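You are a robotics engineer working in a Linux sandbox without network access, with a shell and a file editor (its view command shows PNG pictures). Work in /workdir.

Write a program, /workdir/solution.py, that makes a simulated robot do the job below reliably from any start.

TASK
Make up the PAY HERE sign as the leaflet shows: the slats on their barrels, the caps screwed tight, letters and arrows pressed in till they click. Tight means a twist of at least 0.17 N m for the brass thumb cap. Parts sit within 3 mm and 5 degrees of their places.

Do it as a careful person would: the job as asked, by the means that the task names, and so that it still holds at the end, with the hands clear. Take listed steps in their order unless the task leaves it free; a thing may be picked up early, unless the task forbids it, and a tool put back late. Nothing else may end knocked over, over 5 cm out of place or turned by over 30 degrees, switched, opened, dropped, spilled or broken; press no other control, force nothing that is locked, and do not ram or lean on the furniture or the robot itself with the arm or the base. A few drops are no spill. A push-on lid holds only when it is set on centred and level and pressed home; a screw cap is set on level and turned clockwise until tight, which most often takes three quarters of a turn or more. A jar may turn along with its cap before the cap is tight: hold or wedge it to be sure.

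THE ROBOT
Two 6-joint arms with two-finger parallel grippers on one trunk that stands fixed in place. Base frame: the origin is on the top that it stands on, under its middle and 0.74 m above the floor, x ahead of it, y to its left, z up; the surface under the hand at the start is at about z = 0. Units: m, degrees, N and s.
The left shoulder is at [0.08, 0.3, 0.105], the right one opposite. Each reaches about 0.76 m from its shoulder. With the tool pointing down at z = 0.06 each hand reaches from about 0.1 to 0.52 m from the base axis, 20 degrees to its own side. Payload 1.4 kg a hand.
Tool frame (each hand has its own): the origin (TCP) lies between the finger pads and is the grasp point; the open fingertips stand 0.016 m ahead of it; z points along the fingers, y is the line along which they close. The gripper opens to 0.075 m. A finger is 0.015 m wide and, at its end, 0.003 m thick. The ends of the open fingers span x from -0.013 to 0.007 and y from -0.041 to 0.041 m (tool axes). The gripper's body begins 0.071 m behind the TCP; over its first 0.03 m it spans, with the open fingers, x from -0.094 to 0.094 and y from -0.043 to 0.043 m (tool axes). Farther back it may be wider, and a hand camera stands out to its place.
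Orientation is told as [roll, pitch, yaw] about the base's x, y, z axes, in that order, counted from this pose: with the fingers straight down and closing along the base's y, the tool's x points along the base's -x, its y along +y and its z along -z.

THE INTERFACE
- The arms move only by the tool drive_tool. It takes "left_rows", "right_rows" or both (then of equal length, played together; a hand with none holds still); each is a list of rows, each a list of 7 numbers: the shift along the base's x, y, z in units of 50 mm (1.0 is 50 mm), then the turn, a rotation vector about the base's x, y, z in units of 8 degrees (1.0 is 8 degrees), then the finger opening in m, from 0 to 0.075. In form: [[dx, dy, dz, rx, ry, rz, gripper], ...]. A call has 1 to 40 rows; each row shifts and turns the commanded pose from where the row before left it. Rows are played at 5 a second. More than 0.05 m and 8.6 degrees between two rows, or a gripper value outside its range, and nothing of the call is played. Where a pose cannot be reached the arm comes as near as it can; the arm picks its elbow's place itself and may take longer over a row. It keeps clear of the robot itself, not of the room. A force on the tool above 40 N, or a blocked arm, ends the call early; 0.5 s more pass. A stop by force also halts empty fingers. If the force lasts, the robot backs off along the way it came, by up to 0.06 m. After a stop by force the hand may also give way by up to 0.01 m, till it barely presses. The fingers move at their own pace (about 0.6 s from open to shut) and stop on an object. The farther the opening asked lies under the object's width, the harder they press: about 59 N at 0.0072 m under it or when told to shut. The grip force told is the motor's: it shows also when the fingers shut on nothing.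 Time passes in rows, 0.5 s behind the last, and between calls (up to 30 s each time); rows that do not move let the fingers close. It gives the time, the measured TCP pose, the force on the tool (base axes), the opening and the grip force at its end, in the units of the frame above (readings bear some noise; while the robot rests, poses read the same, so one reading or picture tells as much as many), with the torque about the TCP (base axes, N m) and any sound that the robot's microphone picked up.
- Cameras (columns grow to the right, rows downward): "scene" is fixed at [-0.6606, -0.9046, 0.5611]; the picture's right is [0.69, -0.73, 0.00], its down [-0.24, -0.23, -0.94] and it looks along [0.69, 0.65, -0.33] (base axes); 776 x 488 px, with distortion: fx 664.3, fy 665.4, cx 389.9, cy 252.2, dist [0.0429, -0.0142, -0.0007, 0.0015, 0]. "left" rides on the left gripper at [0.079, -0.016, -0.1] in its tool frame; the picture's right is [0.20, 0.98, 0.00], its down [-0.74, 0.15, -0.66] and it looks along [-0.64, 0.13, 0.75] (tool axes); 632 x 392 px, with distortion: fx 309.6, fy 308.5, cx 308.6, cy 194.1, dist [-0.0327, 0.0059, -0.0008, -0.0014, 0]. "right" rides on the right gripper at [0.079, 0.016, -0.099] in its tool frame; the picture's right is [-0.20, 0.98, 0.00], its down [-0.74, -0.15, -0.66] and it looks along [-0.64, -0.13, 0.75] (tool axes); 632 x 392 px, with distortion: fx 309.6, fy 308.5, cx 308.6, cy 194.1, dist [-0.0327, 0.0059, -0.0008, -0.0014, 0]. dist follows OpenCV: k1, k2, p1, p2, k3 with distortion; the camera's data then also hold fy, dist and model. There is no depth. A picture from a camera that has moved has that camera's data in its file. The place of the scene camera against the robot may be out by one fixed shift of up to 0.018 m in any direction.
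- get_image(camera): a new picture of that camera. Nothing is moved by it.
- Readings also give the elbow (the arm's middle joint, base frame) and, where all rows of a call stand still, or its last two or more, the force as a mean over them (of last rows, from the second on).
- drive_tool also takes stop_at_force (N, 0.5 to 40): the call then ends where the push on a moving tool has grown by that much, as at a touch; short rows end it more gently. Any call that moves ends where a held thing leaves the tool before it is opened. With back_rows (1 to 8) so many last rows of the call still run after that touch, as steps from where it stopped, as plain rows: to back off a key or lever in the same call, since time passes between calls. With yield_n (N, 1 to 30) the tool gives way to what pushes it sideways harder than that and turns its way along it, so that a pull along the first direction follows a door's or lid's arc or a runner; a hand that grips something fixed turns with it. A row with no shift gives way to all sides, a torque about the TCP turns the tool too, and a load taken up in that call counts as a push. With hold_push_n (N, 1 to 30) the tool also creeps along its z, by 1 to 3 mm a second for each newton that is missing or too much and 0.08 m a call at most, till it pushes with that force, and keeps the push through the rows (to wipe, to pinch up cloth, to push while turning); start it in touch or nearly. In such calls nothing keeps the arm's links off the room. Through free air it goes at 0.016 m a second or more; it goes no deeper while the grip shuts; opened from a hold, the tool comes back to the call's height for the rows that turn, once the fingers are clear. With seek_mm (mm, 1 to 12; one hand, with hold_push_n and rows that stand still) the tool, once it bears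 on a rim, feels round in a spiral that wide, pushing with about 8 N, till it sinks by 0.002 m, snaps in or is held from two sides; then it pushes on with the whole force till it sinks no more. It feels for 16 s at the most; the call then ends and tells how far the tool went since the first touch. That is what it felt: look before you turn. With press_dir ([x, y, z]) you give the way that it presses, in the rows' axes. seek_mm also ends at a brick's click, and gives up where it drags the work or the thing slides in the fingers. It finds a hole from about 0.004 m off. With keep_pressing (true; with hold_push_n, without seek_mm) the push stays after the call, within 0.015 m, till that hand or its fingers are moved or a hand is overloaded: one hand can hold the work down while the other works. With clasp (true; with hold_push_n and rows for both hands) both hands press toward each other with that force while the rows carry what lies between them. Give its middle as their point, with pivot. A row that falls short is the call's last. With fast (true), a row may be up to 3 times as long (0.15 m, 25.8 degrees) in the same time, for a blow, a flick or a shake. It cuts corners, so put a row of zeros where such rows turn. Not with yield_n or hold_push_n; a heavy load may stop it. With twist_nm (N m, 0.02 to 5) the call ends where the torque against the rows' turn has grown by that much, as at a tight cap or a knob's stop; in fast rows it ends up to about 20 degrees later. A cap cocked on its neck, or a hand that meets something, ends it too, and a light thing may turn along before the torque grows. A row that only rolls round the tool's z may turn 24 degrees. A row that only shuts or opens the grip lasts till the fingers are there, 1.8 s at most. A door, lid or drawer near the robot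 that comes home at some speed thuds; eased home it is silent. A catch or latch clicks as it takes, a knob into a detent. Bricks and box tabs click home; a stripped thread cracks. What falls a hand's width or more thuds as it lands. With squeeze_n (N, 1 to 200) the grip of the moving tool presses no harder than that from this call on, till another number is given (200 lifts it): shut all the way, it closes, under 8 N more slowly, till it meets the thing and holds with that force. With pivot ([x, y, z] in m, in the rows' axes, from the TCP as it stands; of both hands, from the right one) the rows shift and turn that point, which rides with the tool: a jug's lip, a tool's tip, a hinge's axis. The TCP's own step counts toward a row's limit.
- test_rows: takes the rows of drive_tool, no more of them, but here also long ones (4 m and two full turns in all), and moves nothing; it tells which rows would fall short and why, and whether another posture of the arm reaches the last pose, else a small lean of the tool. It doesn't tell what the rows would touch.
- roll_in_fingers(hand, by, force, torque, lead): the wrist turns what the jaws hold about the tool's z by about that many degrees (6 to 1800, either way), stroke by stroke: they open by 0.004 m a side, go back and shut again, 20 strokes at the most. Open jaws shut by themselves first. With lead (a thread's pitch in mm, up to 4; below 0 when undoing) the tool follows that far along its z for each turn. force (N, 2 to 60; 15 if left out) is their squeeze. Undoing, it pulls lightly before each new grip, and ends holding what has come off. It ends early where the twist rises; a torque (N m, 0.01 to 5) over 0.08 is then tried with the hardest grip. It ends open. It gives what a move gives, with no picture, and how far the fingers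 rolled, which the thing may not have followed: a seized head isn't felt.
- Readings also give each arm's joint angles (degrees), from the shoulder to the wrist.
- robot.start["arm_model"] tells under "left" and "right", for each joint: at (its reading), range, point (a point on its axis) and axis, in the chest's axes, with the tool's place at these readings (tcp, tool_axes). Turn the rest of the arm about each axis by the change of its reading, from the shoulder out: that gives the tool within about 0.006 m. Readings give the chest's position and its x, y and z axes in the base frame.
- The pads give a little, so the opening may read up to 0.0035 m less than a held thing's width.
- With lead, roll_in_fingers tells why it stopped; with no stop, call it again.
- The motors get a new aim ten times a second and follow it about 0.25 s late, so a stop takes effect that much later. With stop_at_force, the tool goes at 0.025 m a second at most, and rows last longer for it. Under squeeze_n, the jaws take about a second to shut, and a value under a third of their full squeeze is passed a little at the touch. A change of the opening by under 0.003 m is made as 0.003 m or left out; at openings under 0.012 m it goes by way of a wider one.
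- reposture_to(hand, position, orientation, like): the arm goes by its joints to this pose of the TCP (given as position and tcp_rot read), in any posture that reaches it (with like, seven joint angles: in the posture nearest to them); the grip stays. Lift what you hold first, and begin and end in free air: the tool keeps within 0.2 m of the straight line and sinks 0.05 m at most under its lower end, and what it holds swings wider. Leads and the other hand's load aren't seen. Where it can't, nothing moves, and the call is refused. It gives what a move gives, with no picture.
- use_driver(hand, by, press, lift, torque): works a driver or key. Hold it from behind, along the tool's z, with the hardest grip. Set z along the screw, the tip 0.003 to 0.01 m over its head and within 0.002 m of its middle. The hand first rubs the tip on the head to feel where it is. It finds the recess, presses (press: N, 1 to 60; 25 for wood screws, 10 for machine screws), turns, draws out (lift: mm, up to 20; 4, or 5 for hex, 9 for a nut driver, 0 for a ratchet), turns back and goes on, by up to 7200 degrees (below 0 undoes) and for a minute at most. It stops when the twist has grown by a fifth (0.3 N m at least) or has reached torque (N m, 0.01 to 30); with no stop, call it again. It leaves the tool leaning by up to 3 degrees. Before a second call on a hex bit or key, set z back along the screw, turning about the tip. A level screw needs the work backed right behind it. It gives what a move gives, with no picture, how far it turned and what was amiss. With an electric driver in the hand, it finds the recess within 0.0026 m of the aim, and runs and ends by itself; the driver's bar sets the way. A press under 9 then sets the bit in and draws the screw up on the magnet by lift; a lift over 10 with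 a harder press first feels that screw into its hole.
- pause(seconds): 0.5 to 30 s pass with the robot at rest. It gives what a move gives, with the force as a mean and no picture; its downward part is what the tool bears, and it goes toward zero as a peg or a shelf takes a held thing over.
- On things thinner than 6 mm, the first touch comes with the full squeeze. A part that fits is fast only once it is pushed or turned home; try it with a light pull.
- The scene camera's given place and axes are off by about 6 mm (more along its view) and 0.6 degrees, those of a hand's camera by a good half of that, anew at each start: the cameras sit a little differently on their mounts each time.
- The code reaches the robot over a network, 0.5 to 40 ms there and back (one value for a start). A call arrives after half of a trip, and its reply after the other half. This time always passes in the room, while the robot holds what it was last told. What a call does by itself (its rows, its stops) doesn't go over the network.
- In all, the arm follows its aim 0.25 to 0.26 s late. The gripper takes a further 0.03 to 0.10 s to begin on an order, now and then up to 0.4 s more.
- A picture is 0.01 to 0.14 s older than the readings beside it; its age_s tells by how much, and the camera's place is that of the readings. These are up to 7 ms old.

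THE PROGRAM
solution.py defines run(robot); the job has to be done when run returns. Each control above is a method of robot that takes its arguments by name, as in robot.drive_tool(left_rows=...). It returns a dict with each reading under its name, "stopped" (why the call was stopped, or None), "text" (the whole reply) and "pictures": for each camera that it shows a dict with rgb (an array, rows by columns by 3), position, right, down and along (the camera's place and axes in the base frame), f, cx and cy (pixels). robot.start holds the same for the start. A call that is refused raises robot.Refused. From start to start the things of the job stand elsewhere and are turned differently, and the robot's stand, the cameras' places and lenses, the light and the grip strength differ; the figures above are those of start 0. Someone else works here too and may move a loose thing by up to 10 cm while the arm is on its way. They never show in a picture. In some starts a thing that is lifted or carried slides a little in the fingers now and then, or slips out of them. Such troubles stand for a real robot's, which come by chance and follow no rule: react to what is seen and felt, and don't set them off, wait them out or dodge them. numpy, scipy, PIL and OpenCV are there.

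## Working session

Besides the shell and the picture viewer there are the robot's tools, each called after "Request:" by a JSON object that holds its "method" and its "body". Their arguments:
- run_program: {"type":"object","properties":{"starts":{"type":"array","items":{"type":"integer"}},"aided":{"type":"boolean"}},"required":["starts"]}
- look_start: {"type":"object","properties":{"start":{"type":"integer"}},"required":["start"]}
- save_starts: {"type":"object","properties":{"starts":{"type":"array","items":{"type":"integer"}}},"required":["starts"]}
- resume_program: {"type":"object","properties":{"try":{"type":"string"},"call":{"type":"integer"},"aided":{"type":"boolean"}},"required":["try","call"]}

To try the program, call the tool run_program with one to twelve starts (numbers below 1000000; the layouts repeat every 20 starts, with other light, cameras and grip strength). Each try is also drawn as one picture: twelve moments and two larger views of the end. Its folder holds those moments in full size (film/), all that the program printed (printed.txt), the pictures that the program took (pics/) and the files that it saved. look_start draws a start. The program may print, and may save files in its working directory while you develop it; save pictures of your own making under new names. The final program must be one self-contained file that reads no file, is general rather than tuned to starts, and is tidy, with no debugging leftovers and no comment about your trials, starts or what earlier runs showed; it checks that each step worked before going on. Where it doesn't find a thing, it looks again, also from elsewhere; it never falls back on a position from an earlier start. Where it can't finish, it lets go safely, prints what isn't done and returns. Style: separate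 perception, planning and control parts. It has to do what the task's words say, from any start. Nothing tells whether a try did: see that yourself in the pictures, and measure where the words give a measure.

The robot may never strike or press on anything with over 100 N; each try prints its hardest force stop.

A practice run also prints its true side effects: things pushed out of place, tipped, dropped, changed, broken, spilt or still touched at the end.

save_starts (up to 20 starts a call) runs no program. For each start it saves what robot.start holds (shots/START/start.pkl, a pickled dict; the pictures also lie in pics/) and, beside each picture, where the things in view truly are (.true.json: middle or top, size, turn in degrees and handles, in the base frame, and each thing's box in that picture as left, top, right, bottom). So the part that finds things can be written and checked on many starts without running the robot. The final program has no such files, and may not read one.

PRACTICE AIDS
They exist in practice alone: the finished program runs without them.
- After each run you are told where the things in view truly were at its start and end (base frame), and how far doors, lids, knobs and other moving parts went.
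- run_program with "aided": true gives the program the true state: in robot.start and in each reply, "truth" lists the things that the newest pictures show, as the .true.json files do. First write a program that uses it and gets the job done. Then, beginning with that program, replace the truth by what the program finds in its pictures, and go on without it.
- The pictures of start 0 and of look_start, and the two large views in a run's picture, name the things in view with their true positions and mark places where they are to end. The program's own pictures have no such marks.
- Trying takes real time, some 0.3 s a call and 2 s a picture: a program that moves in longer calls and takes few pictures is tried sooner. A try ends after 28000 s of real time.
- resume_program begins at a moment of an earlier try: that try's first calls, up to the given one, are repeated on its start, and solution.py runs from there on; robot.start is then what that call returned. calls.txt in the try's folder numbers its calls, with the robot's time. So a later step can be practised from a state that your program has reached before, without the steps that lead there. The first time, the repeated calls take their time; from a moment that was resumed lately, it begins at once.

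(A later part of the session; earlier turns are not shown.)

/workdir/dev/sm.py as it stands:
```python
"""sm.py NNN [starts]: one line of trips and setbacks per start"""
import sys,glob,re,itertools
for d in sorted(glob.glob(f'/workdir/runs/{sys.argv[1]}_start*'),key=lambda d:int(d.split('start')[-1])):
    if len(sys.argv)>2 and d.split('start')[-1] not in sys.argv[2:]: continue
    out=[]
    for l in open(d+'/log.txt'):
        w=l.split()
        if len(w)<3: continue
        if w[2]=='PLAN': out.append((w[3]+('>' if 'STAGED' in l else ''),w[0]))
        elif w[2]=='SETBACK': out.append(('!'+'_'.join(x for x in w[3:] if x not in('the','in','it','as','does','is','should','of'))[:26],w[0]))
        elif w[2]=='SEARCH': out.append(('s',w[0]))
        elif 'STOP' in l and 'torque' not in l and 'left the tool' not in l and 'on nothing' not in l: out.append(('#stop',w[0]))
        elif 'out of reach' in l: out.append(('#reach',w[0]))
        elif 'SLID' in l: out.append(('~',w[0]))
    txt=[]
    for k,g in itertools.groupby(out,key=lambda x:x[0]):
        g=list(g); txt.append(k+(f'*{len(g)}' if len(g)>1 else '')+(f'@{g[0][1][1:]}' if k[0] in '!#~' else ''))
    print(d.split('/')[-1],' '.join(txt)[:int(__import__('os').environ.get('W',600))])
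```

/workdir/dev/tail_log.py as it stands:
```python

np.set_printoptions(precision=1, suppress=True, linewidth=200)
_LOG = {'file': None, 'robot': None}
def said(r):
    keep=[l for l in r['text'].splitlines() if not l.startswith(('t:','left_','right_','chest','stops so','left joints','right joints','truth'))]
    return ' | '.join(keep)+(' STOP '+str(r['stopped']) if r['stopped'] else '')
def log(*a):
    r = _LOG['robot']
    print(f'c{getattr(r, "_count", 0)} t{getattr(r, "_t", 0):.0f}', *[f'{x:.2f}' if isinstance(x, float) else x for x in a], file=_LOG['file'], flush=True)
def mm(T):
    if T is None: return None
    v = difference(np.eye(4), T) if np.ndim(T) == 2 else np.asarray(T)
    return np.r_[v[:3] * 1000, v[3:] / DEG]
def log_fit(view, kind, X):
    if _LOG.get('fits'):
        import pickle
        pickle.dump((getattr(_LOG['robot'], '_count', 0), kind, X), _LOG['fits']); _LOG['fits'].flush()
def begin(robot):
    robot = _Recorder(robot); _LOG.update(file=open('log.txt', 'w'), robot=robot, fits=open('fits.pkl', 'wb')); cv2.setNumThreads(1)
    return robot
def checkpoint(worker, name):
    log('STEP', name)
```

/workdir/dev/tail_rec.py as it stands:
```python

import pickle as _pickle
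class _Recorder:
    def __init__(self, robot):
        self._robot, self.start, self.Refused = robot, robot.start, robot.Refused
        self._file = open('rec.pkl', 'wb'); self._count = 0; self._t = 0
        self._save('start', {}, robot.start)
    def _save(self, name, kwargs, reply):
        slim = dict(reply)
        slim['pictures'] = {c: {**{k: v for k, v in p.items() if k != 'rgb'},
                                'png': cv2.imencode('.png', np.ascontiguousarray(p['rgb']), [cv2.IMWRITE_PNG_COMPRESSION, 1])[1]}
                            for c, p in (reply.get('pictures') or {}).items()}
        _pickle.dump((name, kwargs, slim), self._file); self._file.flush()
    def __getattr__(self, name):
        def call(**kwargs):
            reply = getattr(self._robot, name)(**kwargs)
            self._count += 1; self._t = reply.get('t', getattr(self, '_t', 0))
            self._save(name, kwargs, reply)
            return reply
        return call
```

Request:
{"method": "run_program", "body": {"starts": [30,31,32,33,34,35,36,37,38,39], "aided": true}}

```text
start 30: the program ran to its end; ended at 1726 s after 1152 calls; force stops 0; side effects: none; picture: runs/019_start30/film.png
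truly, at the start (base frame, m): brass barrel middle [0.49, -0.213, 0.01], turned 58.0 degrees; brass barrel middle [0.35, -0.338, 0.01], turned 32.0 degrees; brass barrel middle [0.241, -0.533, 0.01], turned 55.0 degrees; brass barrel middle [0.475, -0.344, 0.01], turned -57.0 degrees; oak slat middle [0.387, 0.18, 0.006], turned 1.0 degrees; walnut slat middle [0.38, -0.276, 0.006], turned 0.0 degrees; brass thumb cap middle [0.431, -0.397, 0.007], turned 123.0 degrees; brass thumb cap middle [0.527, -0.336, 0.007], turned 18.0 degrees; brass thumb cap middle [0.278, -0.339, 0.007], turned -106.0 degrees; brass thumb cap middle [0.369, -0.456, 0.007], turned -27.0 degrees; red arrow middle [0.196, 0.461, 0.01], turned -161.0 degrees; p-shaped letter middle [0.501, 0.393, 0.01], turned -65.0 degrees; a-shaped letter middle [0.27, 0.326, 0.014], turned -90.0 degrees; y-shaped letter middle [0.461, 0.089, 0.009], turned 150.0 degrees; red arrow middle [0.153, 0.187, 0.01], turned -34.0 degrees; h-shaped letter middle [0.156, 0.247, 0.01], turned 89.0 degrees
truly, at the end (base frame, m): brass barrel middle [0.278, -0.192, 0.028], turned -67.0 degrees; oak slat middle [0.354, -0.056, 0.044], turned -90.0 degrees; walnut slat middle [0.278, -0.056, 0.044], turned -90.0 degrees; brass thumb cap middle [0.354, -0.192, 0.057], turned 118.0 degrees; brass thumb cap middle [0.353, 0.08, 0.057], turned -85.0 degrees; brass thumb cap middle [0.278, -0.192, 0.057], turned 11.0 degrees; brass thumb cap middle [0.277, 0.08, 0.057], turned 55.0 degrees; red arrow middle [0.354, -0.152, 0.052], turned -89.0 degrees; p-shaped letter middle [0.354, -0.007, 0.052], turned -90.0 degrees; a-shaped letter middle [0.354, -0.056, 0.052], turned -90.0 degrees; y-shaped letter middle [0.354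, -0.104, 0.052], turned -90.0 degrees; red arrow middle [0.354, 0.04, 0.052], turned -90.0 degrees; h-shaped letter middle [0.278, 0.016, 0.052], turned 90.0 degrees; e-shaped letter middle [0.278, -0.032, 0.052], turned -90.0 degrees; r-shaped letter middle [0.278, -0.081, 0.052], turned -90.0 degrees; e-shaped letter middle [0.278, -0.128, 0.052], turned -90.0 degrees
The sign is made up.

start 31: the program ran to its end; ended at 1645 s after 981 calls; force stops 0; side effects: none; picture: runs/019_start31/film.png
truly, at the start (base frame, m): brass barrel middle [0.313, -0.258, 0.01], turned 57.0 degrees; brass barrel middle [0.382, -0.293, 0.01], turned 123.0 degrees; brass barrel middle [0.429, -0.235, 0.01], turned 26.0 degrees; brass barrel middle [0.587, -0.105, 0.01], turned 118.0 degrees; oak slat middle [0.38, 0.376, 0.006], turned 0.0 degrees; walnut slat middle [0.369, -0.129, 0.006], turned 5.0 degrees; brass thumb cap middle [0.204, -0.213, 0.007], turned -148.0 degrees; brass thumb cap middle [0.381, -0.217, 0.007], turned 156.0 degrees; brass thumb cap middle [0.322, -0.204, 0.007], turned -168.0 degrees; brass thumb cap middle [0.128, -0.023, 0.007], turned 138.0 degrees; red arrow middle [0.532, 0.576, 0.01], turned -44.0 degrees; p-shaped letter middle [0.492, 0.684, 0.01], turned 155.0 degrees; a-shaped letter middle [0.185, 0.421, 0.009], turned -109.0 degrees; y-shaped letter middle [0.515, 0.496, 0.009], turned 48.0 degrees; red arrow middle [0.27, 0.586, 0.014], turned -90.0 degrees; h-shaped letter middle [0.075, 0.612, 0.01], turned 101.0 degrees
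truly, at the end (base frame, m): brass barrel middle [0.274, 0.284, 0.028], turned 128.0 degrees; brass barrel middle [0.35, 0.284, 0.028], turned -22.0 degrees; oak slat middle [0.351, 0.148, 0.044], turned -90.0 degrees; walnut slat middle [0.275, 0.148, 0.044], turned -90.0 degrees; brass thumb cap middle [0.274, 0.285, 0.057], turned -114.0 degrees; brass thumb cap middle [0.35, 0.013, 0.057], turned -11.0 degrees; red arrow middle [0.351, 0.052, 0.052], turned -90.0 degrees; p-shaped letter middle [0.351, 0.197, 0.052], turned -90.0 degrees; a-shaped letter middle [0.351, 0.148, 0.052], turned -90.0 degrees; y-shaped letter middle [0.351, 0.1, 0.052], turned -91.0 degrees; h-shaped letter middle [0.275, 0.22, 0.052], turned 90.0 degrees; e-shaped letter middle [0.275, 0.172, 0.052], turned -91.0 degrees; r-shaped letter middle [0.275, 0.123, 0.052], turned -90.0 degrees; e-shaped letter middle [0.275, 0.076, 0.052], turned -90.0 degrees; letter holder middle [0.345, 0.526, 0.006], turned -90.0 degrees; sign back board middle [0.312, 0.149, 0.029], turned -90.0 degrees
The sign is made up.

start 32: the program ran to its end; ended at 1724 s after 1083 calls; force stops 0; side effects: none; picture: runs/019_start32/film.png
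truly, at the start (base frame, m): brass barrel middle [0.148, -0.194, 0.01], turned -49.0 degrees; brass barrel middle [0.414, -0.308, 0.01], turned -72.0 degrees; brass barrel middle [0.459, -0.151, 0.01], turned 38.0 degrees; oak slat middle [0.276, 0.433, 0.006], turned 1.0 degrees; walnut slat middle [0.316, -0.047, 0.006], turned -176.0 degrees; brass thumb cap middle [0.149, 0.217, 0.007], turned 8.0 degrees; brass thumb cap middle [0.368, -0.201, 0.007], turned 140.0 degrees; brass thumb cap middle [0.221, -0.172, 0.007], turned -55.0 degrees; brass thumb cap middle [0.388, -0.118, 0.007], turned -124.0 degrees; red arrow middle [0.29, 0.517, 0.014], turned -89.0 degrees; p-shaped letter middle [0.427, 0.347, 0.01], turned 157.0 degrees; a-shaped letter middle [0.354, 0.76, 0.009], turned -111.0 degrees; red arrow middle [0.442, 0.67, 0.01], turned -102.0 degrees; h-shaped letter middle [0.044, 0.5, 0.01], turned 34.0 degrees; e-shaped letter middle [0.444, 0.607, 0.01], turned -87.0 degrees; r-shaped letter middle [0.038, 0.635, 0.01], turned -4.0 degrees
truly, at the end (base frame, m): brass barrel middle [0.226, 0.06, 0.028], turned -94.0 degrees; brass barrel middle [0.226, 0.331, 0.028], turned -158.0 degrees; brass barrel middle [0.302, 0.06, 0.028], turned 83.0 degrees; oak slat middle [0.302, 0.196, 0.044], turned -90.0 degrees; walnut slat middle [0.226, 0.195, 0.044], turned -90.0 degrees; brass thumb cap middle [0.227, 0.332, 0.057], turned 55.0 degrees; brass thumb cap middle [0.302, 0.06, 0.057], turned 170.0 degrees; brass thumb cap middle [0.303, 0.332, 0.057], turned 174.0 degrees; brass thumb cap middle [0.226, 0.06, 0.057], turned 40.0 degrees; red arrow middle [0.303, 0.292, 0.052], turned -91.0 degrees; p-shaped letter middle [0.303, 0.244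, 0.052], turned -91.0 degrees; a-shaped letter middle [0.302, 0.196, 0.052], turned -91.0 degrees; y-shaped letter middle [0.302, 0.148, 0.052], turned -90.0 degrees; red arrow middle [0.302, 0.1, 0.052], turned -91.0 degrees; h-shaped letter middle [0.226, 0.267, 0.052], turned -91.0 degrees; e-shaped letter middle [0.226, 0.123, 0.052], turned -90.0 degrees
The sign is made up.

start 33: the program ran to its end; ended at 1675 s after 1061 calls; force stops 0; side effects: none; picture: runs/019_start33/film.png
truly, at the start (base frame, m): brass barrel middle [0.486, -0.352, 0.01], turned 114.0 degrees; brass barrel middle [0.448, -0.179, 0.01], turned -177.0 degrees; brass barrel middle [0.447, -0.072, 0.01], turned 109.0 degrees; brass barrel middle [0.337, -0.359, 0.01], turned -51.0 degrees; oak slat middle [0.297, 0.178, 0.006], turned 0.0 degrees; walnut slat middle [0.376, -0.271, 0.006], turned -4.0 degrees; brass thumb cap middle [0.505, -0.132, 0.007], turned 118.0 degrees; brass thumb cap middle [0.227, -0.403, 0.007], turned 8.0 degrees; brass thumb cap middle [0.34, -0.427, 0.007], turned 85.0 degrees; p-shaped letter middle [0.306, 0.456, 0.01], turned -120.0 degrees; a-shaped letter middle [0.172, 0.036, 0.009], turned -178.0 degrees; y-shaped letter middle [0.456, 0.051, 0.009], turned 88.0 degrees; red arrow middle [0.487, 0.46, 0.01], turned -119.0 degrees; h-shaped letter middle [0.27, 0.266, 0.014], turned -90.0 degrees; e-shaped letter middle [0.503, 0.379, 0.01], turned -90.0 degrees; r-shaped letter middle [0.532, 0.286, 0.01], turned 26.0 degrees
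truly, at the end (base frame, m): brass barrel middle [0.28, 0.084, 0.028], turned 179.0 degrees; brass barrel middle [0.279, -0.189, 0.028], turned 50.0 degrees; brass barrel middle [0.355, -0.19, 0.028], turned -8.0 degrees; oak slat middle [0.356, -0.054, 0.044], turned -90.0 degrees; walnut slat middle [0.28, -0.053, 0.044], turned -90.0 degrees; brass thumb cap middle [0.356, 0.083, 0.057], turned 157.0 degrees; brass thumb cap middle [0.279, -0.189, 0.057], turned 137.0 degrees; brass thumb cap middle [0.28, 0.083, 0.057], turned -133.0 degrees; brass thumb cap middle [0.355, -0.189, 0.057], turned -147.0 degrees; red arrow middle [0.355, -0.15, 0.052], turned -90.0 degrees; p-shaped letter middle [0.356, -0.005, 0.052], turned -90.0 degrees; a-shaped letter middle [0.356, -0.054, 0.052], turned -90.0 degrees; y-shaped letter middle [0.356, -0.102, 0.052], turned -90.0 degrees; red arrow middle [0.356, 0.042, 0.052], turned -91.0 degrees; h-shaped letter middle [0.28, 0.019, 0.052], turned -90.0 degrees; e-shaped letter middle [0.28, -0.125, 0.052], turned -90.0 degrees
The sign is made up.

start 34: the program ran to its end; ended at 1655 s after 1030 calls; force stops 0; side effects: none; picture: runs/019_start34/film.png
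truly, at the start (base frame, m): brass barrel middle [0.061, 0.053, 0.01], turned 11.0 degrees; brass barrel middle [0.384, -0.296, 0.01], turned 9.0 degrees; brass barrel middle [0.363, -0.179, 0.01], turned -101.0 degrees; brass barrel middle [0.47, 0.112, 0.01], turned 66.0 degrees; oak slat middle [0.38, 0.376, 0.006], turned 0.0 degrees; walnut slat middle [0.37, -0.091, 0.006], turned -4.0 degrees; brass thumb cap middle [0.526, -0.179, 0.007], turned 12.0 degrees; brass thumb cap middle [0.272, -0.275, 0.007], turned 108.0 degrees; brass thumb cap middle [0.396, -0.228, 0.007], turned 24.0 degrees; brass thumb cap middle [0.159, -0.255, 0.007], turned 109.0 degrees; red arrow middle [0.124, 0.472, 0.01], turned -8.0 degrees; p-shaped letter middle [0.535, 0.602, 0.01], turned 135.0 degrees; a-shaped letter middle [0.27, 0.526, 0.014], turned -90.0 degrees; y-shaped letter middle [0.498, 0.447, 0.009], turned 3.0 degrees; red arrow middle [0.182, 0.236, 0.01], turned 97.0 degrees; h-shaped letter middle [0.062, 0.456, 0.01], turned 31.0 degrees
truly, at the end (base frame, m): brass barrel middle [0.277, 0.286, 0.028], turned 68.0 degrees; oak slat middle [0.353, 0.15, 0.044], turned -90.0 degrees; walnut slat middle [0.277, 0.149, 0.044], turned -90.0 degrees; brass thumb cap middle [0.276, 0.286, 0.057], turned -162.0 degrees; brass thumb cap middle [0.352, 0.014, 0.057], turned 27.0 degrees; brass thumb cap middle [0.276, 0.014, 0.057], turned -149.0 degrees; brass thumb cap middle [0.352, 0.286, 0.057], turned -172.0 degrees; red arrow middle [0.353, 0.246, 0.052], turned -89.0 degrees; p-shaped letter middle [0.353, 0.198, 0.052], turned -89.0 degrees; a-shaped letter middle [0.353, 0.15, 0.052], turned -90.0 degrees; y-shaped letter middle [0.353, 0.102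, 0.052], turned -90.0 degrees; red arrow middle [0.353, 0.054, 0.052], turned -89.0 degrees; h-shaped letter middle [0.277, 0.221, 0.052], turned -90.0 degrees; e-shaped letter middle [0.277, 0.173, 0.052], turned -90.0 degrees; r-shaped letter middle [0.277, 0.125, 0.052], turned -90.0 degrees; e-shaped letter middle [0.276, 0.077, 0.052], turned -91.0 degrees
The sign is made up.

start 35: the program ran to its end; ended at 1791 s after 1154 calls; force stops 1, the hardest at 40 N; side effects: none; picture: runs/019_start35/film.png
truly, at the start (base frame, m): brass barrel middle [0.421, 0.131, 0.01], turned 81.0 degrees; brass barrel middle [0.024, -0.13, 0.01], turned -177.0 degrees; brass barrel middle [0.507, -0.064, 0.01], turned 105.0 degrees; brass barrel middle [0.319, -0.252, 0.01], turned 120.0 degrees; oak slat middle [0.279, 0.437, 0.006], turned -3.0 degrees; walnut slat middle [0.315, -0.053, 0.006], turned 5.0 degrees; brass thumb cap middle [0.107, 0.008, 0.007], turned -79.0 degrees; brass thumb cap middle [0.407, -0.234, 0.007], turned -124.0 degrees; brass thumb cap middle [0.356, -0.339, 0.007], turned 115.0 degrees; brass thumb cap middle [0.343, -0.174, 0.007], turned 22.0 degrees; red arrow middle [0.295, 0.516, 0.014], turned -90.0 degrees; p-shaped letter middle [0.37, 0.636, 0.014], turned -90.0 degrees; a-shaped letter middle [0.587, 0.481, 0.009], turned -107.0 degrees; y-shaped letter middle [0.37, 0.516, 0.014], turned -90.0 degrees; red arrow middle [0.468, 0.646, 0.01], turned -89.0 degrees; h-shaped letter middle [0.36, 0.713, 0.01], turned 7.0 degrees
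truly, at the end (base frame, m): oak slat middle [0.303, 0.2, 0.044], turned -90.0 degrees; walnut slat middle [0.227, 0.199, 0.044], turned -90.0 degrees; brass thumb cap middle [0.226, 0.063, 0.057], turned -6.0 degrees; brass thumb cap middle [0.303, 0.335, 0.057], turned -120.0 degrees; brass thumb cap middle [0.227, 0.335, 0.057], turned -24.0 degrees; brass thumb cap middle [0.302, 0.063, 0.057], turned -117.0 degrees; red arrow middle [0.304, 0.296, 0.052], turned -90.0 degrees; p-shaped letter middle [0.304, 0.248, 0.052], turned -90.0 degrees; a-shaped letter middle [0.303, 0.2, 0.052], turned -91.0 degrees; y-shaped letter middle [0.303, 0.152, 0.052], turned -90.0 degrees; red arrow middle [0.303, 0.104, 0.052], turned -91.0 degrees; h-shaped letter middle [0.228, 0.271, 0.052], turned -90.0 degrees; e-shaped letter middle [0.227, 0.127, 0.052], turned -90.0 degrees; r-shaped letter middle [0.227, 0.175, 0.052], turned -91.0 degrees; e-shaped letter middle [0.227, 0.223, 0.052], turned -91.0 degrees; letter holder middle [0.295, 0.576, 0.006], turned -90.0 degrees
The sign is made up.

start 36: the program ran to its end; ended at 1990 s after 1295 calls; force stops 0; side effects: none; picture: runs/019_start36/film.png
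truly, at the start (base frame, m): brass barrel middle [0.428, -0.163, 0.01], turned 14.0 degrees; brass barrel middle [0.461, -0.502, 0.01], turned -76.0 degrees; brass barrel middle [0.456, -0.065, 0.01], turned -4.0 degrees; brass barrel middle [0.406, -0.256, 0.01], turned -23.0 degrees; oak slat middle [0.387, 0.171, 0.006], turned -1.0 degrees; walnut slat middle [0.324, -0.332, 0.006], turned -4.0 degrees; brass thumb cap middle [0.492, -0.154, 0.007], turned 167.0 degrees; brass thumb cap middle [0.361, -0.407, 0.007], turned 162.0 degrees; brass thumb cap middle [0.418, -0.409, 0.007], turned 12.0 degrees; brass thumb cap middle [0.284, -0.504, 0.007], turned -87.0 degrees; red arrow middle [0.496, 0.074, 0.01], turned -4.0 degrees; p-shaped letter middle [0.488, 0.413, 0.01], turned -7.0 degrees; a-shaped letter middle [0.324, 0.472, 0.009], turned -38.0 degrees; y-shaped letter middle [0.162, 0.476, 0.009], turned 73.0 degrees; red arrow middle [0.593, 0.201, 0.01], turned -157.0 degrees; h-shaped letter middle [0.121, 0.015, 0.01], turned 24.0 degrees
truly, at the end (base frame, m): brass barrel middle [0.279, -0.192, 0.028], turned -12.0 degrees; brass barrel middle [0.277, 0.08, 0.028], turned 26.0 degrees; brass barrel middle [0.355, -0.191, 0.028], turned -6.0 degrees; oak slat middle [0.354, -0.056, 0.044], turned -90.0 degrees; walnut slat middle [0.278, -0.057, 0.044], turned -89.0 degrees; brass thumb cap middle [0.352, 0.08, 0.057], turned 109.0 degrees; brass thumb cap middle [0.279, -0.192, 0.057], turned -10.0 degrees; brass thumb cap middle [0.355, -0.192, 0.057], turned -131.0 degrees; brass thumb cap middle [0.276, 0.08, 0.057], turned -29.0 degrees; red arrow middle [0.353, 0.04, 0.052], turned -89.0 degrees; p-shaped letter middle [0.354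, -0.008, 0.052], turned -89.0 degrees; a-shaped letter middle [0.354, -0.056, 0.052], turned -90.0 degrees; y-shaped letter middle [0.355, -0.104, 0.052], turned -90.0 degrees; red arrow middle [0.355, -0.152, 0.052], turned -89.0 degrees; h-shaped letter middle [0.278, 0.015, 0.052], turned 91.0 degrees; e-shaped letter middle [0.278, -0.033, 0.052], turned -90.0 degrees
The sign is made up.

start 37: the program ran to its end; ended at 1705 s after 1035 calls; force stops 0; side effects: none; picture: runs/019_start37/film.png
truly, at the start (base frame, m): brass barrel middle [0.442, 0.037, 0.01], turned 142.0 degrees; brass barrel middle [0.335, -0.189, 0.01], turned 63.0 degrees; brass barrel middle [0.24, -0.231, 0.01], turned 48.0 degrees; brass barrel middle [0.473, -0.14, 0.01], turned -26.0 degrees; oak slat middle [0.38, 0.376, 0.006], turned 0.0 degrees; walnut slat middle [0.336, -0.076, 0.006], turned -2.0 degrees; brass thumb cap middle [0.296, -0.238, 0.007], turned -179.0 degrees; brass thumb cap middle [0.269, -0.323, 0.007], turned -76.0 degrees; brass thumb cap middle [0.428, -0.233, 0.007], turned -17.0 degrees; red arrow middle [0.536, 0.589, 0.01], turned 22.0 degrees; p-shaped letter middle [0.406, 0.578, 0.014], turned -88.0 degrees; a-shaped letter middle [0.154, 0.46, 0.009], turned -30.0 degrees; red arrow middle [0.296, 0.683, 0.01], turned -17.0 degrees; h-shaped letter middle [0.26, 0.452, 0.014], turned -88.0 degrees; e-shaped letter middle [0.452, 0.249, 0.01], turned 64.0 degrees; r-shaped letter middle [0.331, 0.574, 0.014], turned -88.0 degrees
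truly, at the end (base frame, m): brass barrel middle [0.276, 0.015, 0.028], turned -59.0 degrees; oak slat middle [0.352, 0.151, 0.044], turned -90.0 degrees; walnut slat middle [0.276, 0.151, 0.044], turned -90.0 degrees; brass thumb cap middle [0.352, 0.015, 0.057], turned -64.0 degrees; brass thumb cap middle [0.352, 0.287, 0.057], turned 63.0 degrees; brass thumb cap middle [0.276, 0.287, 0.057], turned 14.0 degrees; brass thumb cap middle [0.276, 0.015, 0.057], turned -63.0 degrees; red arrow middle [0.351, 0.055, 0.052], turned -90.0 degrees; p-shaped letter middle [0.352, 0.199, 0.052], turned -90.0 degrees; a-shaped letter middle [0.352, 0.151, 0.052], turned -91.0 degrees; y-shaped letter middle [0.352, 0.103, 0.052], turned -91.0 degrees; red arrow middle [0.353, 0.247, 0.052], turned -91.0 degrees; h-shaped letter middle [0.277, 0.223, 0.052], turned -90.0 degrees; e-shaped letter middle [0.276, 0.175, 0.052], turned -90.0 degrees; r-shaped letter middle [0.276, 0.126, 0.052], turned -91.0 degrees; e-shaped letter middle [0.276, 0.079, 0.052], turned -90.0 degrees
The sign is made up.

start 38: the program ran to its end; ended at 1513 s after 921 calls; force stops 0; side effects: none; picture: runs/019_start38/film.png
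truly, at the start (base frame, m): brass barrel middle [0.441, 0.17, 0.01], turned 21.0 degrees; brass barrel middle [0.531, -0.174, 0.01], turned -90.0 degrees; brass barrel middle [0.251, -0.308, 0.01], turned -31.0 degrees; brass barrel middle [0.406, -0.223, 0.01], turned 13.0 degrees; oak slat middle [0.38, 0.376, 0.006], turned 0.0 degrees; walnut slat middle [0.332, -0.06, 0.006], turned 0.0 degrees; brass thumb cap middle [0.49, -0.121, 0.007], turned 116.0 degrees; brass thumb cap middle [0.317, -0.138, 0.007], turned -63.0 degrees; brass thumb cap middle [0.166, -0.16, 0.007], turned -23.0 degrees; brass thumb cap middle [0.451, 0.095, 0.007], turned 138.0 degrees; red arrow middle [0.36, 0.462, 0.014], turned -89.0 degrees; p-shaped letter middle [0.522, 0.579, 0.01], turned -59.0 degrees; a-shaped letter middle [0.597, 0.421, 0.009], turned 92.0 degrees; y-shaped letter middle [0.248, 0.672, 0.009], turned -64.0 degrees; red arrow middle [0.181, 0.282, 0.01], turned -153.0 degrees; h-shaped letter middle [0.153, 0.498, 0.01], turned -140.0 degrees
truly, at the end (base frame, m): oak slat middle [0.352, 0.148, 0.044], turned -90.0 degrees; walnut slat middle [0.276, 0.148, 0.044], turned -90.0 degrees; brass thumb cap middle [0.353, 0.012, 0.057], turned 91.0 degrees; brass thumb cap middle [0.277, 0.012, 0.057], turned 29.0 degrees; brass thumb cap middle [0.276, 0.284, 0.057], turned -19.0 degrees; brass thumb cap middle [0.352, 0.284, 0.057], turned 133.0 degrees; red arrow middle [0.352, 0.244, 0.052], turned -90.0 degrees; p-shaped letter middle [0.352, 0.197, 0.052], turned -89.0 degrees; a-shaped letter middle [0.352, 0.148, 0.052], turned -90.0 degrees; y-shaped letter middle [0.352, 0.1, 0.052], turned -89.0 degrees; red arrow middle [0.352, 0.052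, 0.052], turned -90.0 degrees; h-shaped letter middle [0.276, 0.22, 0.052], turned 90.0 degrees; e-shaped letter middle [0.276, 0.076, 0.052], turned -90.0 degrees; r-shaped letter middle [0.276, 0.123, 0.052], turned -90.0 degrees; e-shaped letter middle [0.276, 0.172, 0.052], turned -91.0 degrees; letter holder middle [0.359, 0.522, 0.006], turned -89.0 degrees
The sign is made up.

start 39: the program ran to its end; ended at 1811 s after 1129 calls; force stops 0; side effects: none; picture: runs/019_start39/film.png
truly, at the start (base frame, m): brass barrel middle [0.365, -0.451, 0.01], turned 40.0 degrees; brass barrel middle [0.171, -0.32, 0.01], turned 176.0 degrees; brass barrel middle [0.544, -0.383, 0.01], turned 4.0 degrees; oak slat middle [0.38, 0.176, 0.006], turned 0.0 degrees; walnut slat middle [0.356, -0.279, 0.006], turned 0.0 degrees; brass thumb cap middle [0.22, -0.526, 0.007], turned -144.0 degrees; brass thumb cap middle [0.424, -0.359, 0.007], turned -6.0 degrees; brass thumb cap middle [0.618, -0.293, 0.007], turned 2.0 degrees; red arrow middle [0.198, 0.376, 0.01], turned 3.0 degrees; p-shaped letter middle [0.525, 0.293, 0.01], turned 74.0 degrees; a-shaped letter middle [0.157, 0.173, 0.009], turned -168.0 degrees; y-shaped letter middle [0.285, 0.452, 0.009], turned 109.0 degrees; red arrow middle [0.188, 0.305, 0.01], turned -87.0 degrees; e-shaped letter middle [0.494, 0.025, 0.01], turned -128.0 degrees; r-shaped letter middle [0.529, 0.385, 0.01], turned 28.0 degrees; e-shaped letter middle [0.345, 0.326, 0.014], turned -90.0 degrees
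truly, at the end (base frame, m): brass barrel middle [0.355, -0.189, 0.028], turned -96.0 degrees; brass barrel middle [0.279, -0.188, 0.028], turned -130.0 degrees; oak slat middle [0.355, -0.052, 0.044], turned -90.0 degrees; walnut slat middle [0.279, -0.052, 0.044], turned -90.0 degrees; brass thumb cap middle [0.278, -0.188, 0.057], turned 62.0 degrees; brass thumb cap middle [0.28, 0.084, 0.057], turned -44.0 degrees; brass thumb cap middle [0.354, -0.188, 0.057], turned -160.0 degrees; brass thumb cap middle [0.356, 0.084, 0.057], turned 164.0 degrees; red arrow middle [0.356, 0.044, 0.052], turned -91.0 degrees; p-shaped letter middle [0.356, -0.004, 0.052], turned -90.0 degrees; a-shaped letter middle [0.355, -0.052, 0.052], turned -91.0 degrees; y-shaped letter middle [0.355, -0.1, 0.052], turned -90.0 degrees; red arrow middle [0.354, -0.148, 0.052], turned -90.0 degrees; h-shaped letter middle [0.28, 0.02, 0.052], turned 90.0 degrees; e-shaped letter middle [0.279, -0.124, 0.052], turned -90.0 degrees; r-shaped letter middle [0.279, -0.077, 0.052], turned -90.0 degrees
The sign is made up.
```

```bash
cd /workdir; cp -r src tmp/src_019; cd dev; W=400 python3 sm.py 019 | cut -c1-420; ls ../runs/019_start35; cat ../runs/019_start35/printed.txt | head; grep -n STOP ../runs/019_start3*/log.txt | grep -v -i 'twist\|torque' | cut -c9-220 | head
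```

```text
019_start30 barrel*2 !part_slipped_out_fingers@92 s barrel*3 oak !part_slipped_out_fingers@199 s oak walnut> walnut cap*3 cap> !something_way@655 cap> cap arrow P A arrow> arrow Y> Y E R H #reach*2@1058 !something_way@1059 E H #reach*2@1112 !something_way@1113 H
019_start31 barrel*2 barrel> barrel barrel> barrel oak walnut cap*2 cap> cap cap> cap A Y arrow arrow> ~@709 arrow P> !P_not_where_was@788 P H E*2 R
019_start32 barrel*2 barrel> barrel barrel> barrel oak walnut cap !cap_not_where_was@275 s cap*4 arrow Y P arrow> arrow A> A H R E*2
019_start33 barrel !barrel_not_where_was@54 barrel*4 oak walnut> walnut cap*3 cap> cap A arrow P Y> Y arrow> arrow H E R E> E #reach*2@1026 !something_way@1027 E
019_start34 barrel*4 oak walnut cap*2 #reach@320 cap> cap cap> cap A arrow Y arrow #reach*2@741 !something_way@743 arrow #reach*2@748 !something_way@750 arrow> ~@764 arrow P> P R H E E> E
019_start35 barrel*2 barrel> barrel barrel> barrel oak walnut cap*2 cap> cap cap> cap arrow Y P arrow> arrow A> !something_way@876 A> !something_way@883 A> !something_way@890 A> !something_way@898 A> !something_way@905 A> #stop@915 !something_way@915 A> !A_not_fingers@929 A> !something_way@939 A> A E*2 R H ~*2@1131
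019_start36 barrel*4 oak !plate_not_where_was@184 ~@188 oak walnut> walnut ~@271 cap*2 !part_slipped_out_fingers@363 s cap*2 cap> cap arrow A P Y> Y arrow> arrow H R E #reach@1146 !something_way@1146 E> !something_way@1161 E !E_not_sit_fingers@1177 !E_not_where_was@1187 E E> ~@1240 !E_not_where_was@1251 E
019_start37 barrel*2 barrel> barrel barrel> barrel oak walnut cap*2 cap> cap cap> cap A P arrow arrow> arrow Y> !fingers_did_not_get_round_@771 Y> !something_way@783 Y> Y E H E R
019_start38 barrel ~@68 barrel*2 barrel> barrel oak walnut cap*4 arrow*2 Y> Y P> P A> ~@713 !something_way@717 ~@721 !A_not_where_was@732 A H E R E
019_start39 barrel*4 oak walnut> walnut cap*3 cap> cap arrow P A> A Y arrow> arrow E R E> E H> H
calls.txt
film
film.png
fits.pkl
log.txt
pics
printed.txt
rec.pkl
solution.py
The sign is made up.
019_start30/log.txt:67:c92 t128     SAID stopped in row 5 (right hand): the held thing left the tool; the commanded pose is now the measured one STOP stopped in row 5 (right hand): the held thing left the tool; t
019_start30/log.txt:189:c199 t256     SAID stopped in row 4 (left hand): the held thing left the tool; the commanded pose is now the measured one STOP stopped in row 4 (left hand): the held thing left the tool; t
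019_start35/log.txt:815:c915 t1467     SAID stopped in row 3 (left hand): the force on the tool passed its limit at 40 N (the readings are from after the stop); the commanded pose is now the measured one STOP sto
019_start36/log.txt:334:c363 t545     SAID stopped in row 5 (right hand): the held thing left the tool; the commanded pose is now the measured one STOP stopped in row 5 (right hand): the held thing left the tool;
```

View /workdir/runs/019_start35/film.png

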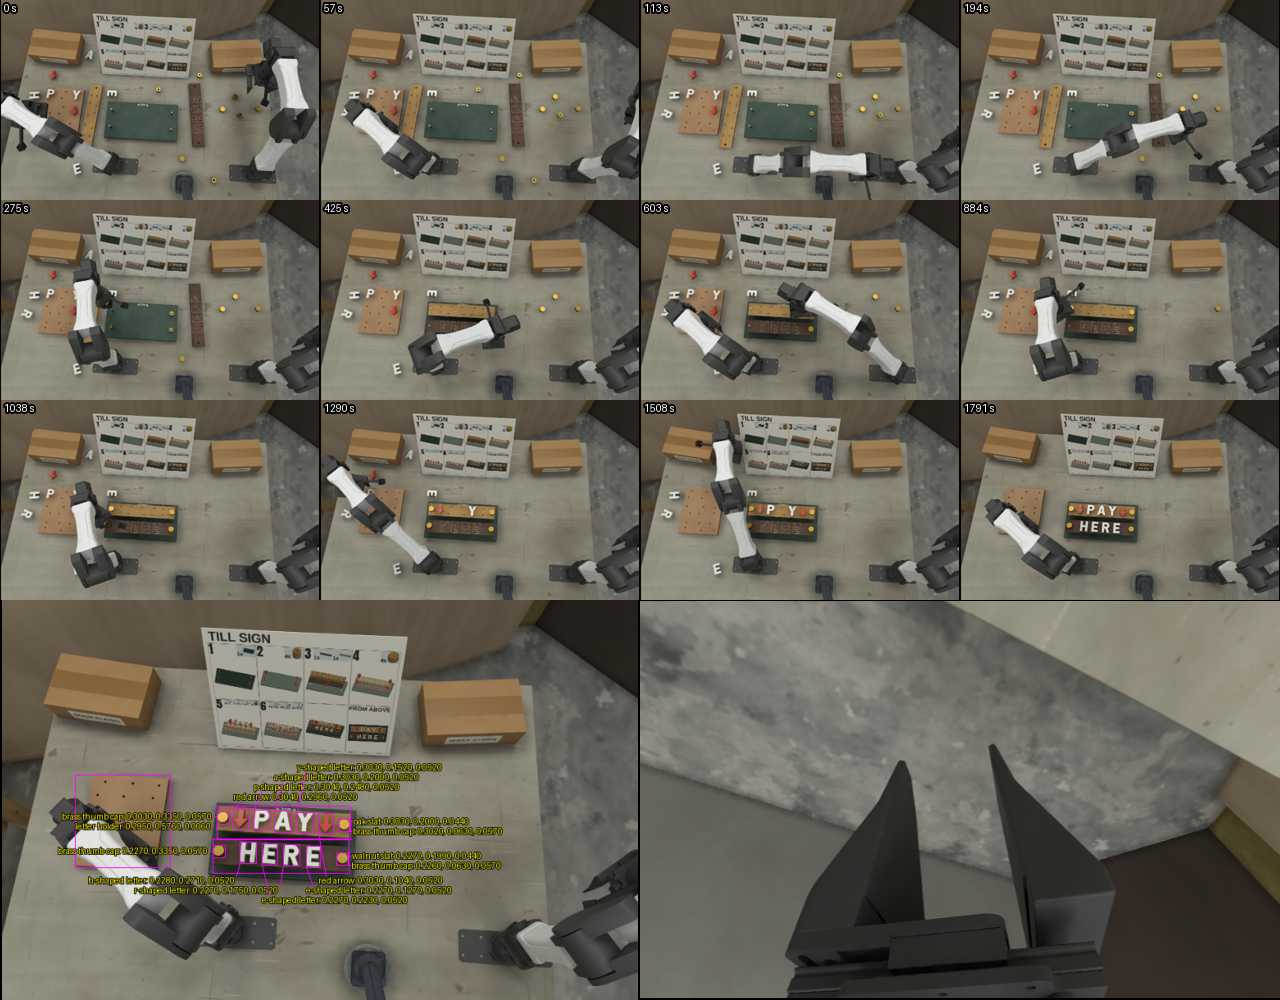

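```bash
cd /workdir; wc -l src/*.py; cat build.py; ls runs | tail -12
```

```text
   156 src/10_geometry.py
   145 src/20_parts.py
    79 src/30_arm.py
   430 src/40_tracking.py
   134 src/45_estimator.py
   382 src/50_finding.py
   408 src/55_world.py
   411 src/60_planning.py
   141 src/70_arms.py
   211 src/80_skills.py
   215 src/85_fitting.py
    79 src/90_job.py
  2791 total
import glob,sys,re
src=''.join(open(f).read() for f in sorted(glob.glob('/workdir/src/[0-9]*.py')))
open('/workdir/dev/sol.py','w').write(src+open('/workdir/dev/tail_rec.py').read()+open('/workdir/dev/tail_log.py').read())
if len(sys.argv)>1 and sys.argv[1]=='final':
    open('/workdir/solution.py','w').write(''.join(l for l in src.splitlines(True) if not l.rstrip().endswith('#D')).rstrip()+'\n')
018_start4
019_start30
019_start31
019_start32
019_start33
019_start34
019_start35
019_start36
019_start37
019_start38
019_start39
sol_009.py
```

```bash
cd /workdir; cat src/70_arms.py
```

```text
# =====================================================================
# Control: moving an arm
# =====================================================================

ROW_SHIFT, ROW_TURN = 0.05, 8 * DEG
STIFFNESS = 750.0   # N for each metre that the command lies beyond what the tool touches
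OUT_OF_REACH = "out of reach"


class Setback(Exception):
    """A step did not work; the bench has to be looked at again."""


class Arm:
    """One arm. Poses given to it and told by it are true ones, as the estimator has them."""

    def __init__(self, robot, hand, estimator):
        self.robot, self.hand, self.estimator = robot, hand, estimator
        self.lag, self.q = 0.0, None
        self.note(robot.start)
        self.origin = self.read   # what the tool would read if nothing held it back
        self.asked_opening = min(self.opening, MAX_OPENING)
        self.clicked = False

    def note(self, reply):
        roll, pitch, yaw = np.array(reply[f"{self.hand}_tcp_rot"]) * DEG
        self.read = pose(rz(yaw) @ ry(pitch) @ rx(roll) @ DOWN, reply[f"{self.hand}_position"])
        self.opening = reply[f"{self.hand}_width"]
        self.force = np.array(reply[f"{self.hand}_ft_force"])
        self.moment = np.array(reply[f"{self.hand}_moment"])
        self.follow(inverse(self.hand, self.read))
        return reply

    def follow(self, q):
        """Keeps track of the side of its play that the base joint is on."""
        if self.q is not None:
            self.lag = float(np.clip(self.lag + (q[0] - self.q[0]) / USUAL_PLAY, -1, 1))
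        self.q = q

    @property
    def pose(self):
        return self.estimator.tool(self.hand, self.q, self.lag)

    def picture(self):
        view = View(self.hand, self.robot.get_image(camera=self.hand)["pictures"][self.hand], self.opening, self.lag)
        self.q = view.q
        return view

    def drive(self, path, opening=None, hold=0, pushing=False, **options):
        """Plays a list of poses, given as they will read, and tells why it was stopped, if it was.

        The soft arm rests a little off its command. In free air the next move makes up for that; when it is
        pushing against something, it does not."""
        if opening is not None:
            self.asked_opening = float(np.clip(opening, 0, MAX_OPENING))
        rows, last = [], self.origin
        for T in path:
            shift, rotation = T[:3, 3] - last[:3, 3], turn_vector(T[:3, :3] @ last[:3, :3].T)
            count = int(max(norm(shift) / ROW_SHIFT, norm(rotation) / ROW_TURN) * 1.02) + 1
            rows += [[*map(float, np.r_[shift / ROW_SHIFT, rotation / ROW_TURN] / count), self.asked_opening]] * count
            last = T
        rows += [[0, 0, 0, 0, 0, 0, self.asked_opening]] * hold
        for first in range(0, len(rows), 40):
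            reply = self.note(self.robot.drive_tool(**{f"{self.hand}_rows": rows[first:first + 40]}, **options))
            self.clicked |= "snap" in reply.get("heard", "")
            stopped = reply["stopped"] or (OUT_OF_REACH if OUT_OF_REACH in reply["text"] else None)
            log('    SAID', said(reply)) if said(reply) else None  #D
            if stopped:
                break
        self.origin = last if pushing and not stopped else self.read
        if stopped and "left the tool" in stopped:
            raise Setback("the part slipped out of the fingers")
        return stopped

    def swing(self, *goals, opening=None, pace=0.04):
        """Goes through joint readings, each leg a straight line in the joints' space."""
        path, start = [], self.q
        for goal in goals:
            probes = [forward(self.hand, q) for q in np.linspace(start, goal, 9)]
            steps = np.array([difference(a, b) for a, b in zip(probes, probes[1:])])
            count = int(8 * max(norm(steps[:, :3]).max() / pace, norm(steps[:, 3:]).max() / ROW_TURN * 1.05)) + 1
            path += [forward(self.hand, q) for q in np.linspace(start, goal, count + 1)[1:]]
            start = goal
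        return self.drive(path, opening, hold=1)

    def reading_for(self, T):
        """The pose that the tool will read when it truly has the pose T, as far as the joints allow."""
        q = self.estimator.joints(self.hand, T, self.lag)
        lag = np.clip(self.lag + (q[0] - self.q[0]) / (2 * USUAL_PLAY), -1, 1)
        q = self.estimator.joints(self.hand, T, lag)
        return forward(self.hand, np.clip(q, *self.estimator.limits(self.hand)))

    def go(self, *goals, pace=0.015, opening=None, hold=1, **options):
        """Goes through these poses in straight lines, by at most pace a row."""
        path, start = [], self.pose @ inv(self.read) @ self.origin
        for goal in goals:
            way = difference(start, goal)
            count = int(max(norm(way[:3]) / pace, norm(way[3:]) / (7 * DEG))) + 1
            path += [self.reading_for(blend(start, goal, k / count)) for k in range(1, count + 1)]
            start = goal
        return self.drive(path, opening, hold, **options)

    def settle(self, T, within=0.0008, tries=3):
        """Makes up for what the last move fell short of the pose T, unless something holds the tool back."""
        for _ in range(tries):
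            before = self.pose
            miss = difference(before, T)
            if norm(miss[:3]) < within and norm(miss[3:]) < 1.0 * DEG or self.go(T):
                break
            stalled = norm(miss[:3]) > 0.003 and norm((self.pose - before)[:3, 3]) < 0.25 * norm(miss[:3])
            if stalled or norm(self.force) > 12:
                log('    stalled', mm(difference(self.pose, T)), self.force)  #D
                self.origin = moved(self.read, 2 * (self.reading_for(T) - self.read)[:3, 3])
                break
        if norm((T - self.pose)[:3, 3]) > 0.0055:
            raise Setback("something is in the way")

    def press(self, force):
        """Creeps straight down till the tool pushes with this force."""
        self.drive([], hold=18, hold_push_n=force, press_dir=[0, 0, -1])
        self.origin = raised(self.read, -max(0.0, self.force[2]) / STIFFNESS)

    def ease(self):
        """Takes the joints off their stops."""
        low, high = self.estimator.limits(self.hand)
        log('    EASE', self.q / DEG)  #D
        self.drive([forward(self.hand, np.clip(self.q, low + 5 * DEG, high - 5 * DEG))], hold=1)

    def draw_up(self, height):
        """Goes straight up by this much, however hard the tool was pushing."""
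        goal = raised(self.pose, height)
        for _ in range(4):
            if self.go(goal, pace=0.008) == OUT_OF_REACH:
                self.ease()
            if goal[2, 3] - self.pose[2, 3] < 0.5 * height or self.force[2] < -10:
                break

    def grip(self, opening):
        self.drive([], opening, hold=1, pushing=self.origin is not self.read)
```

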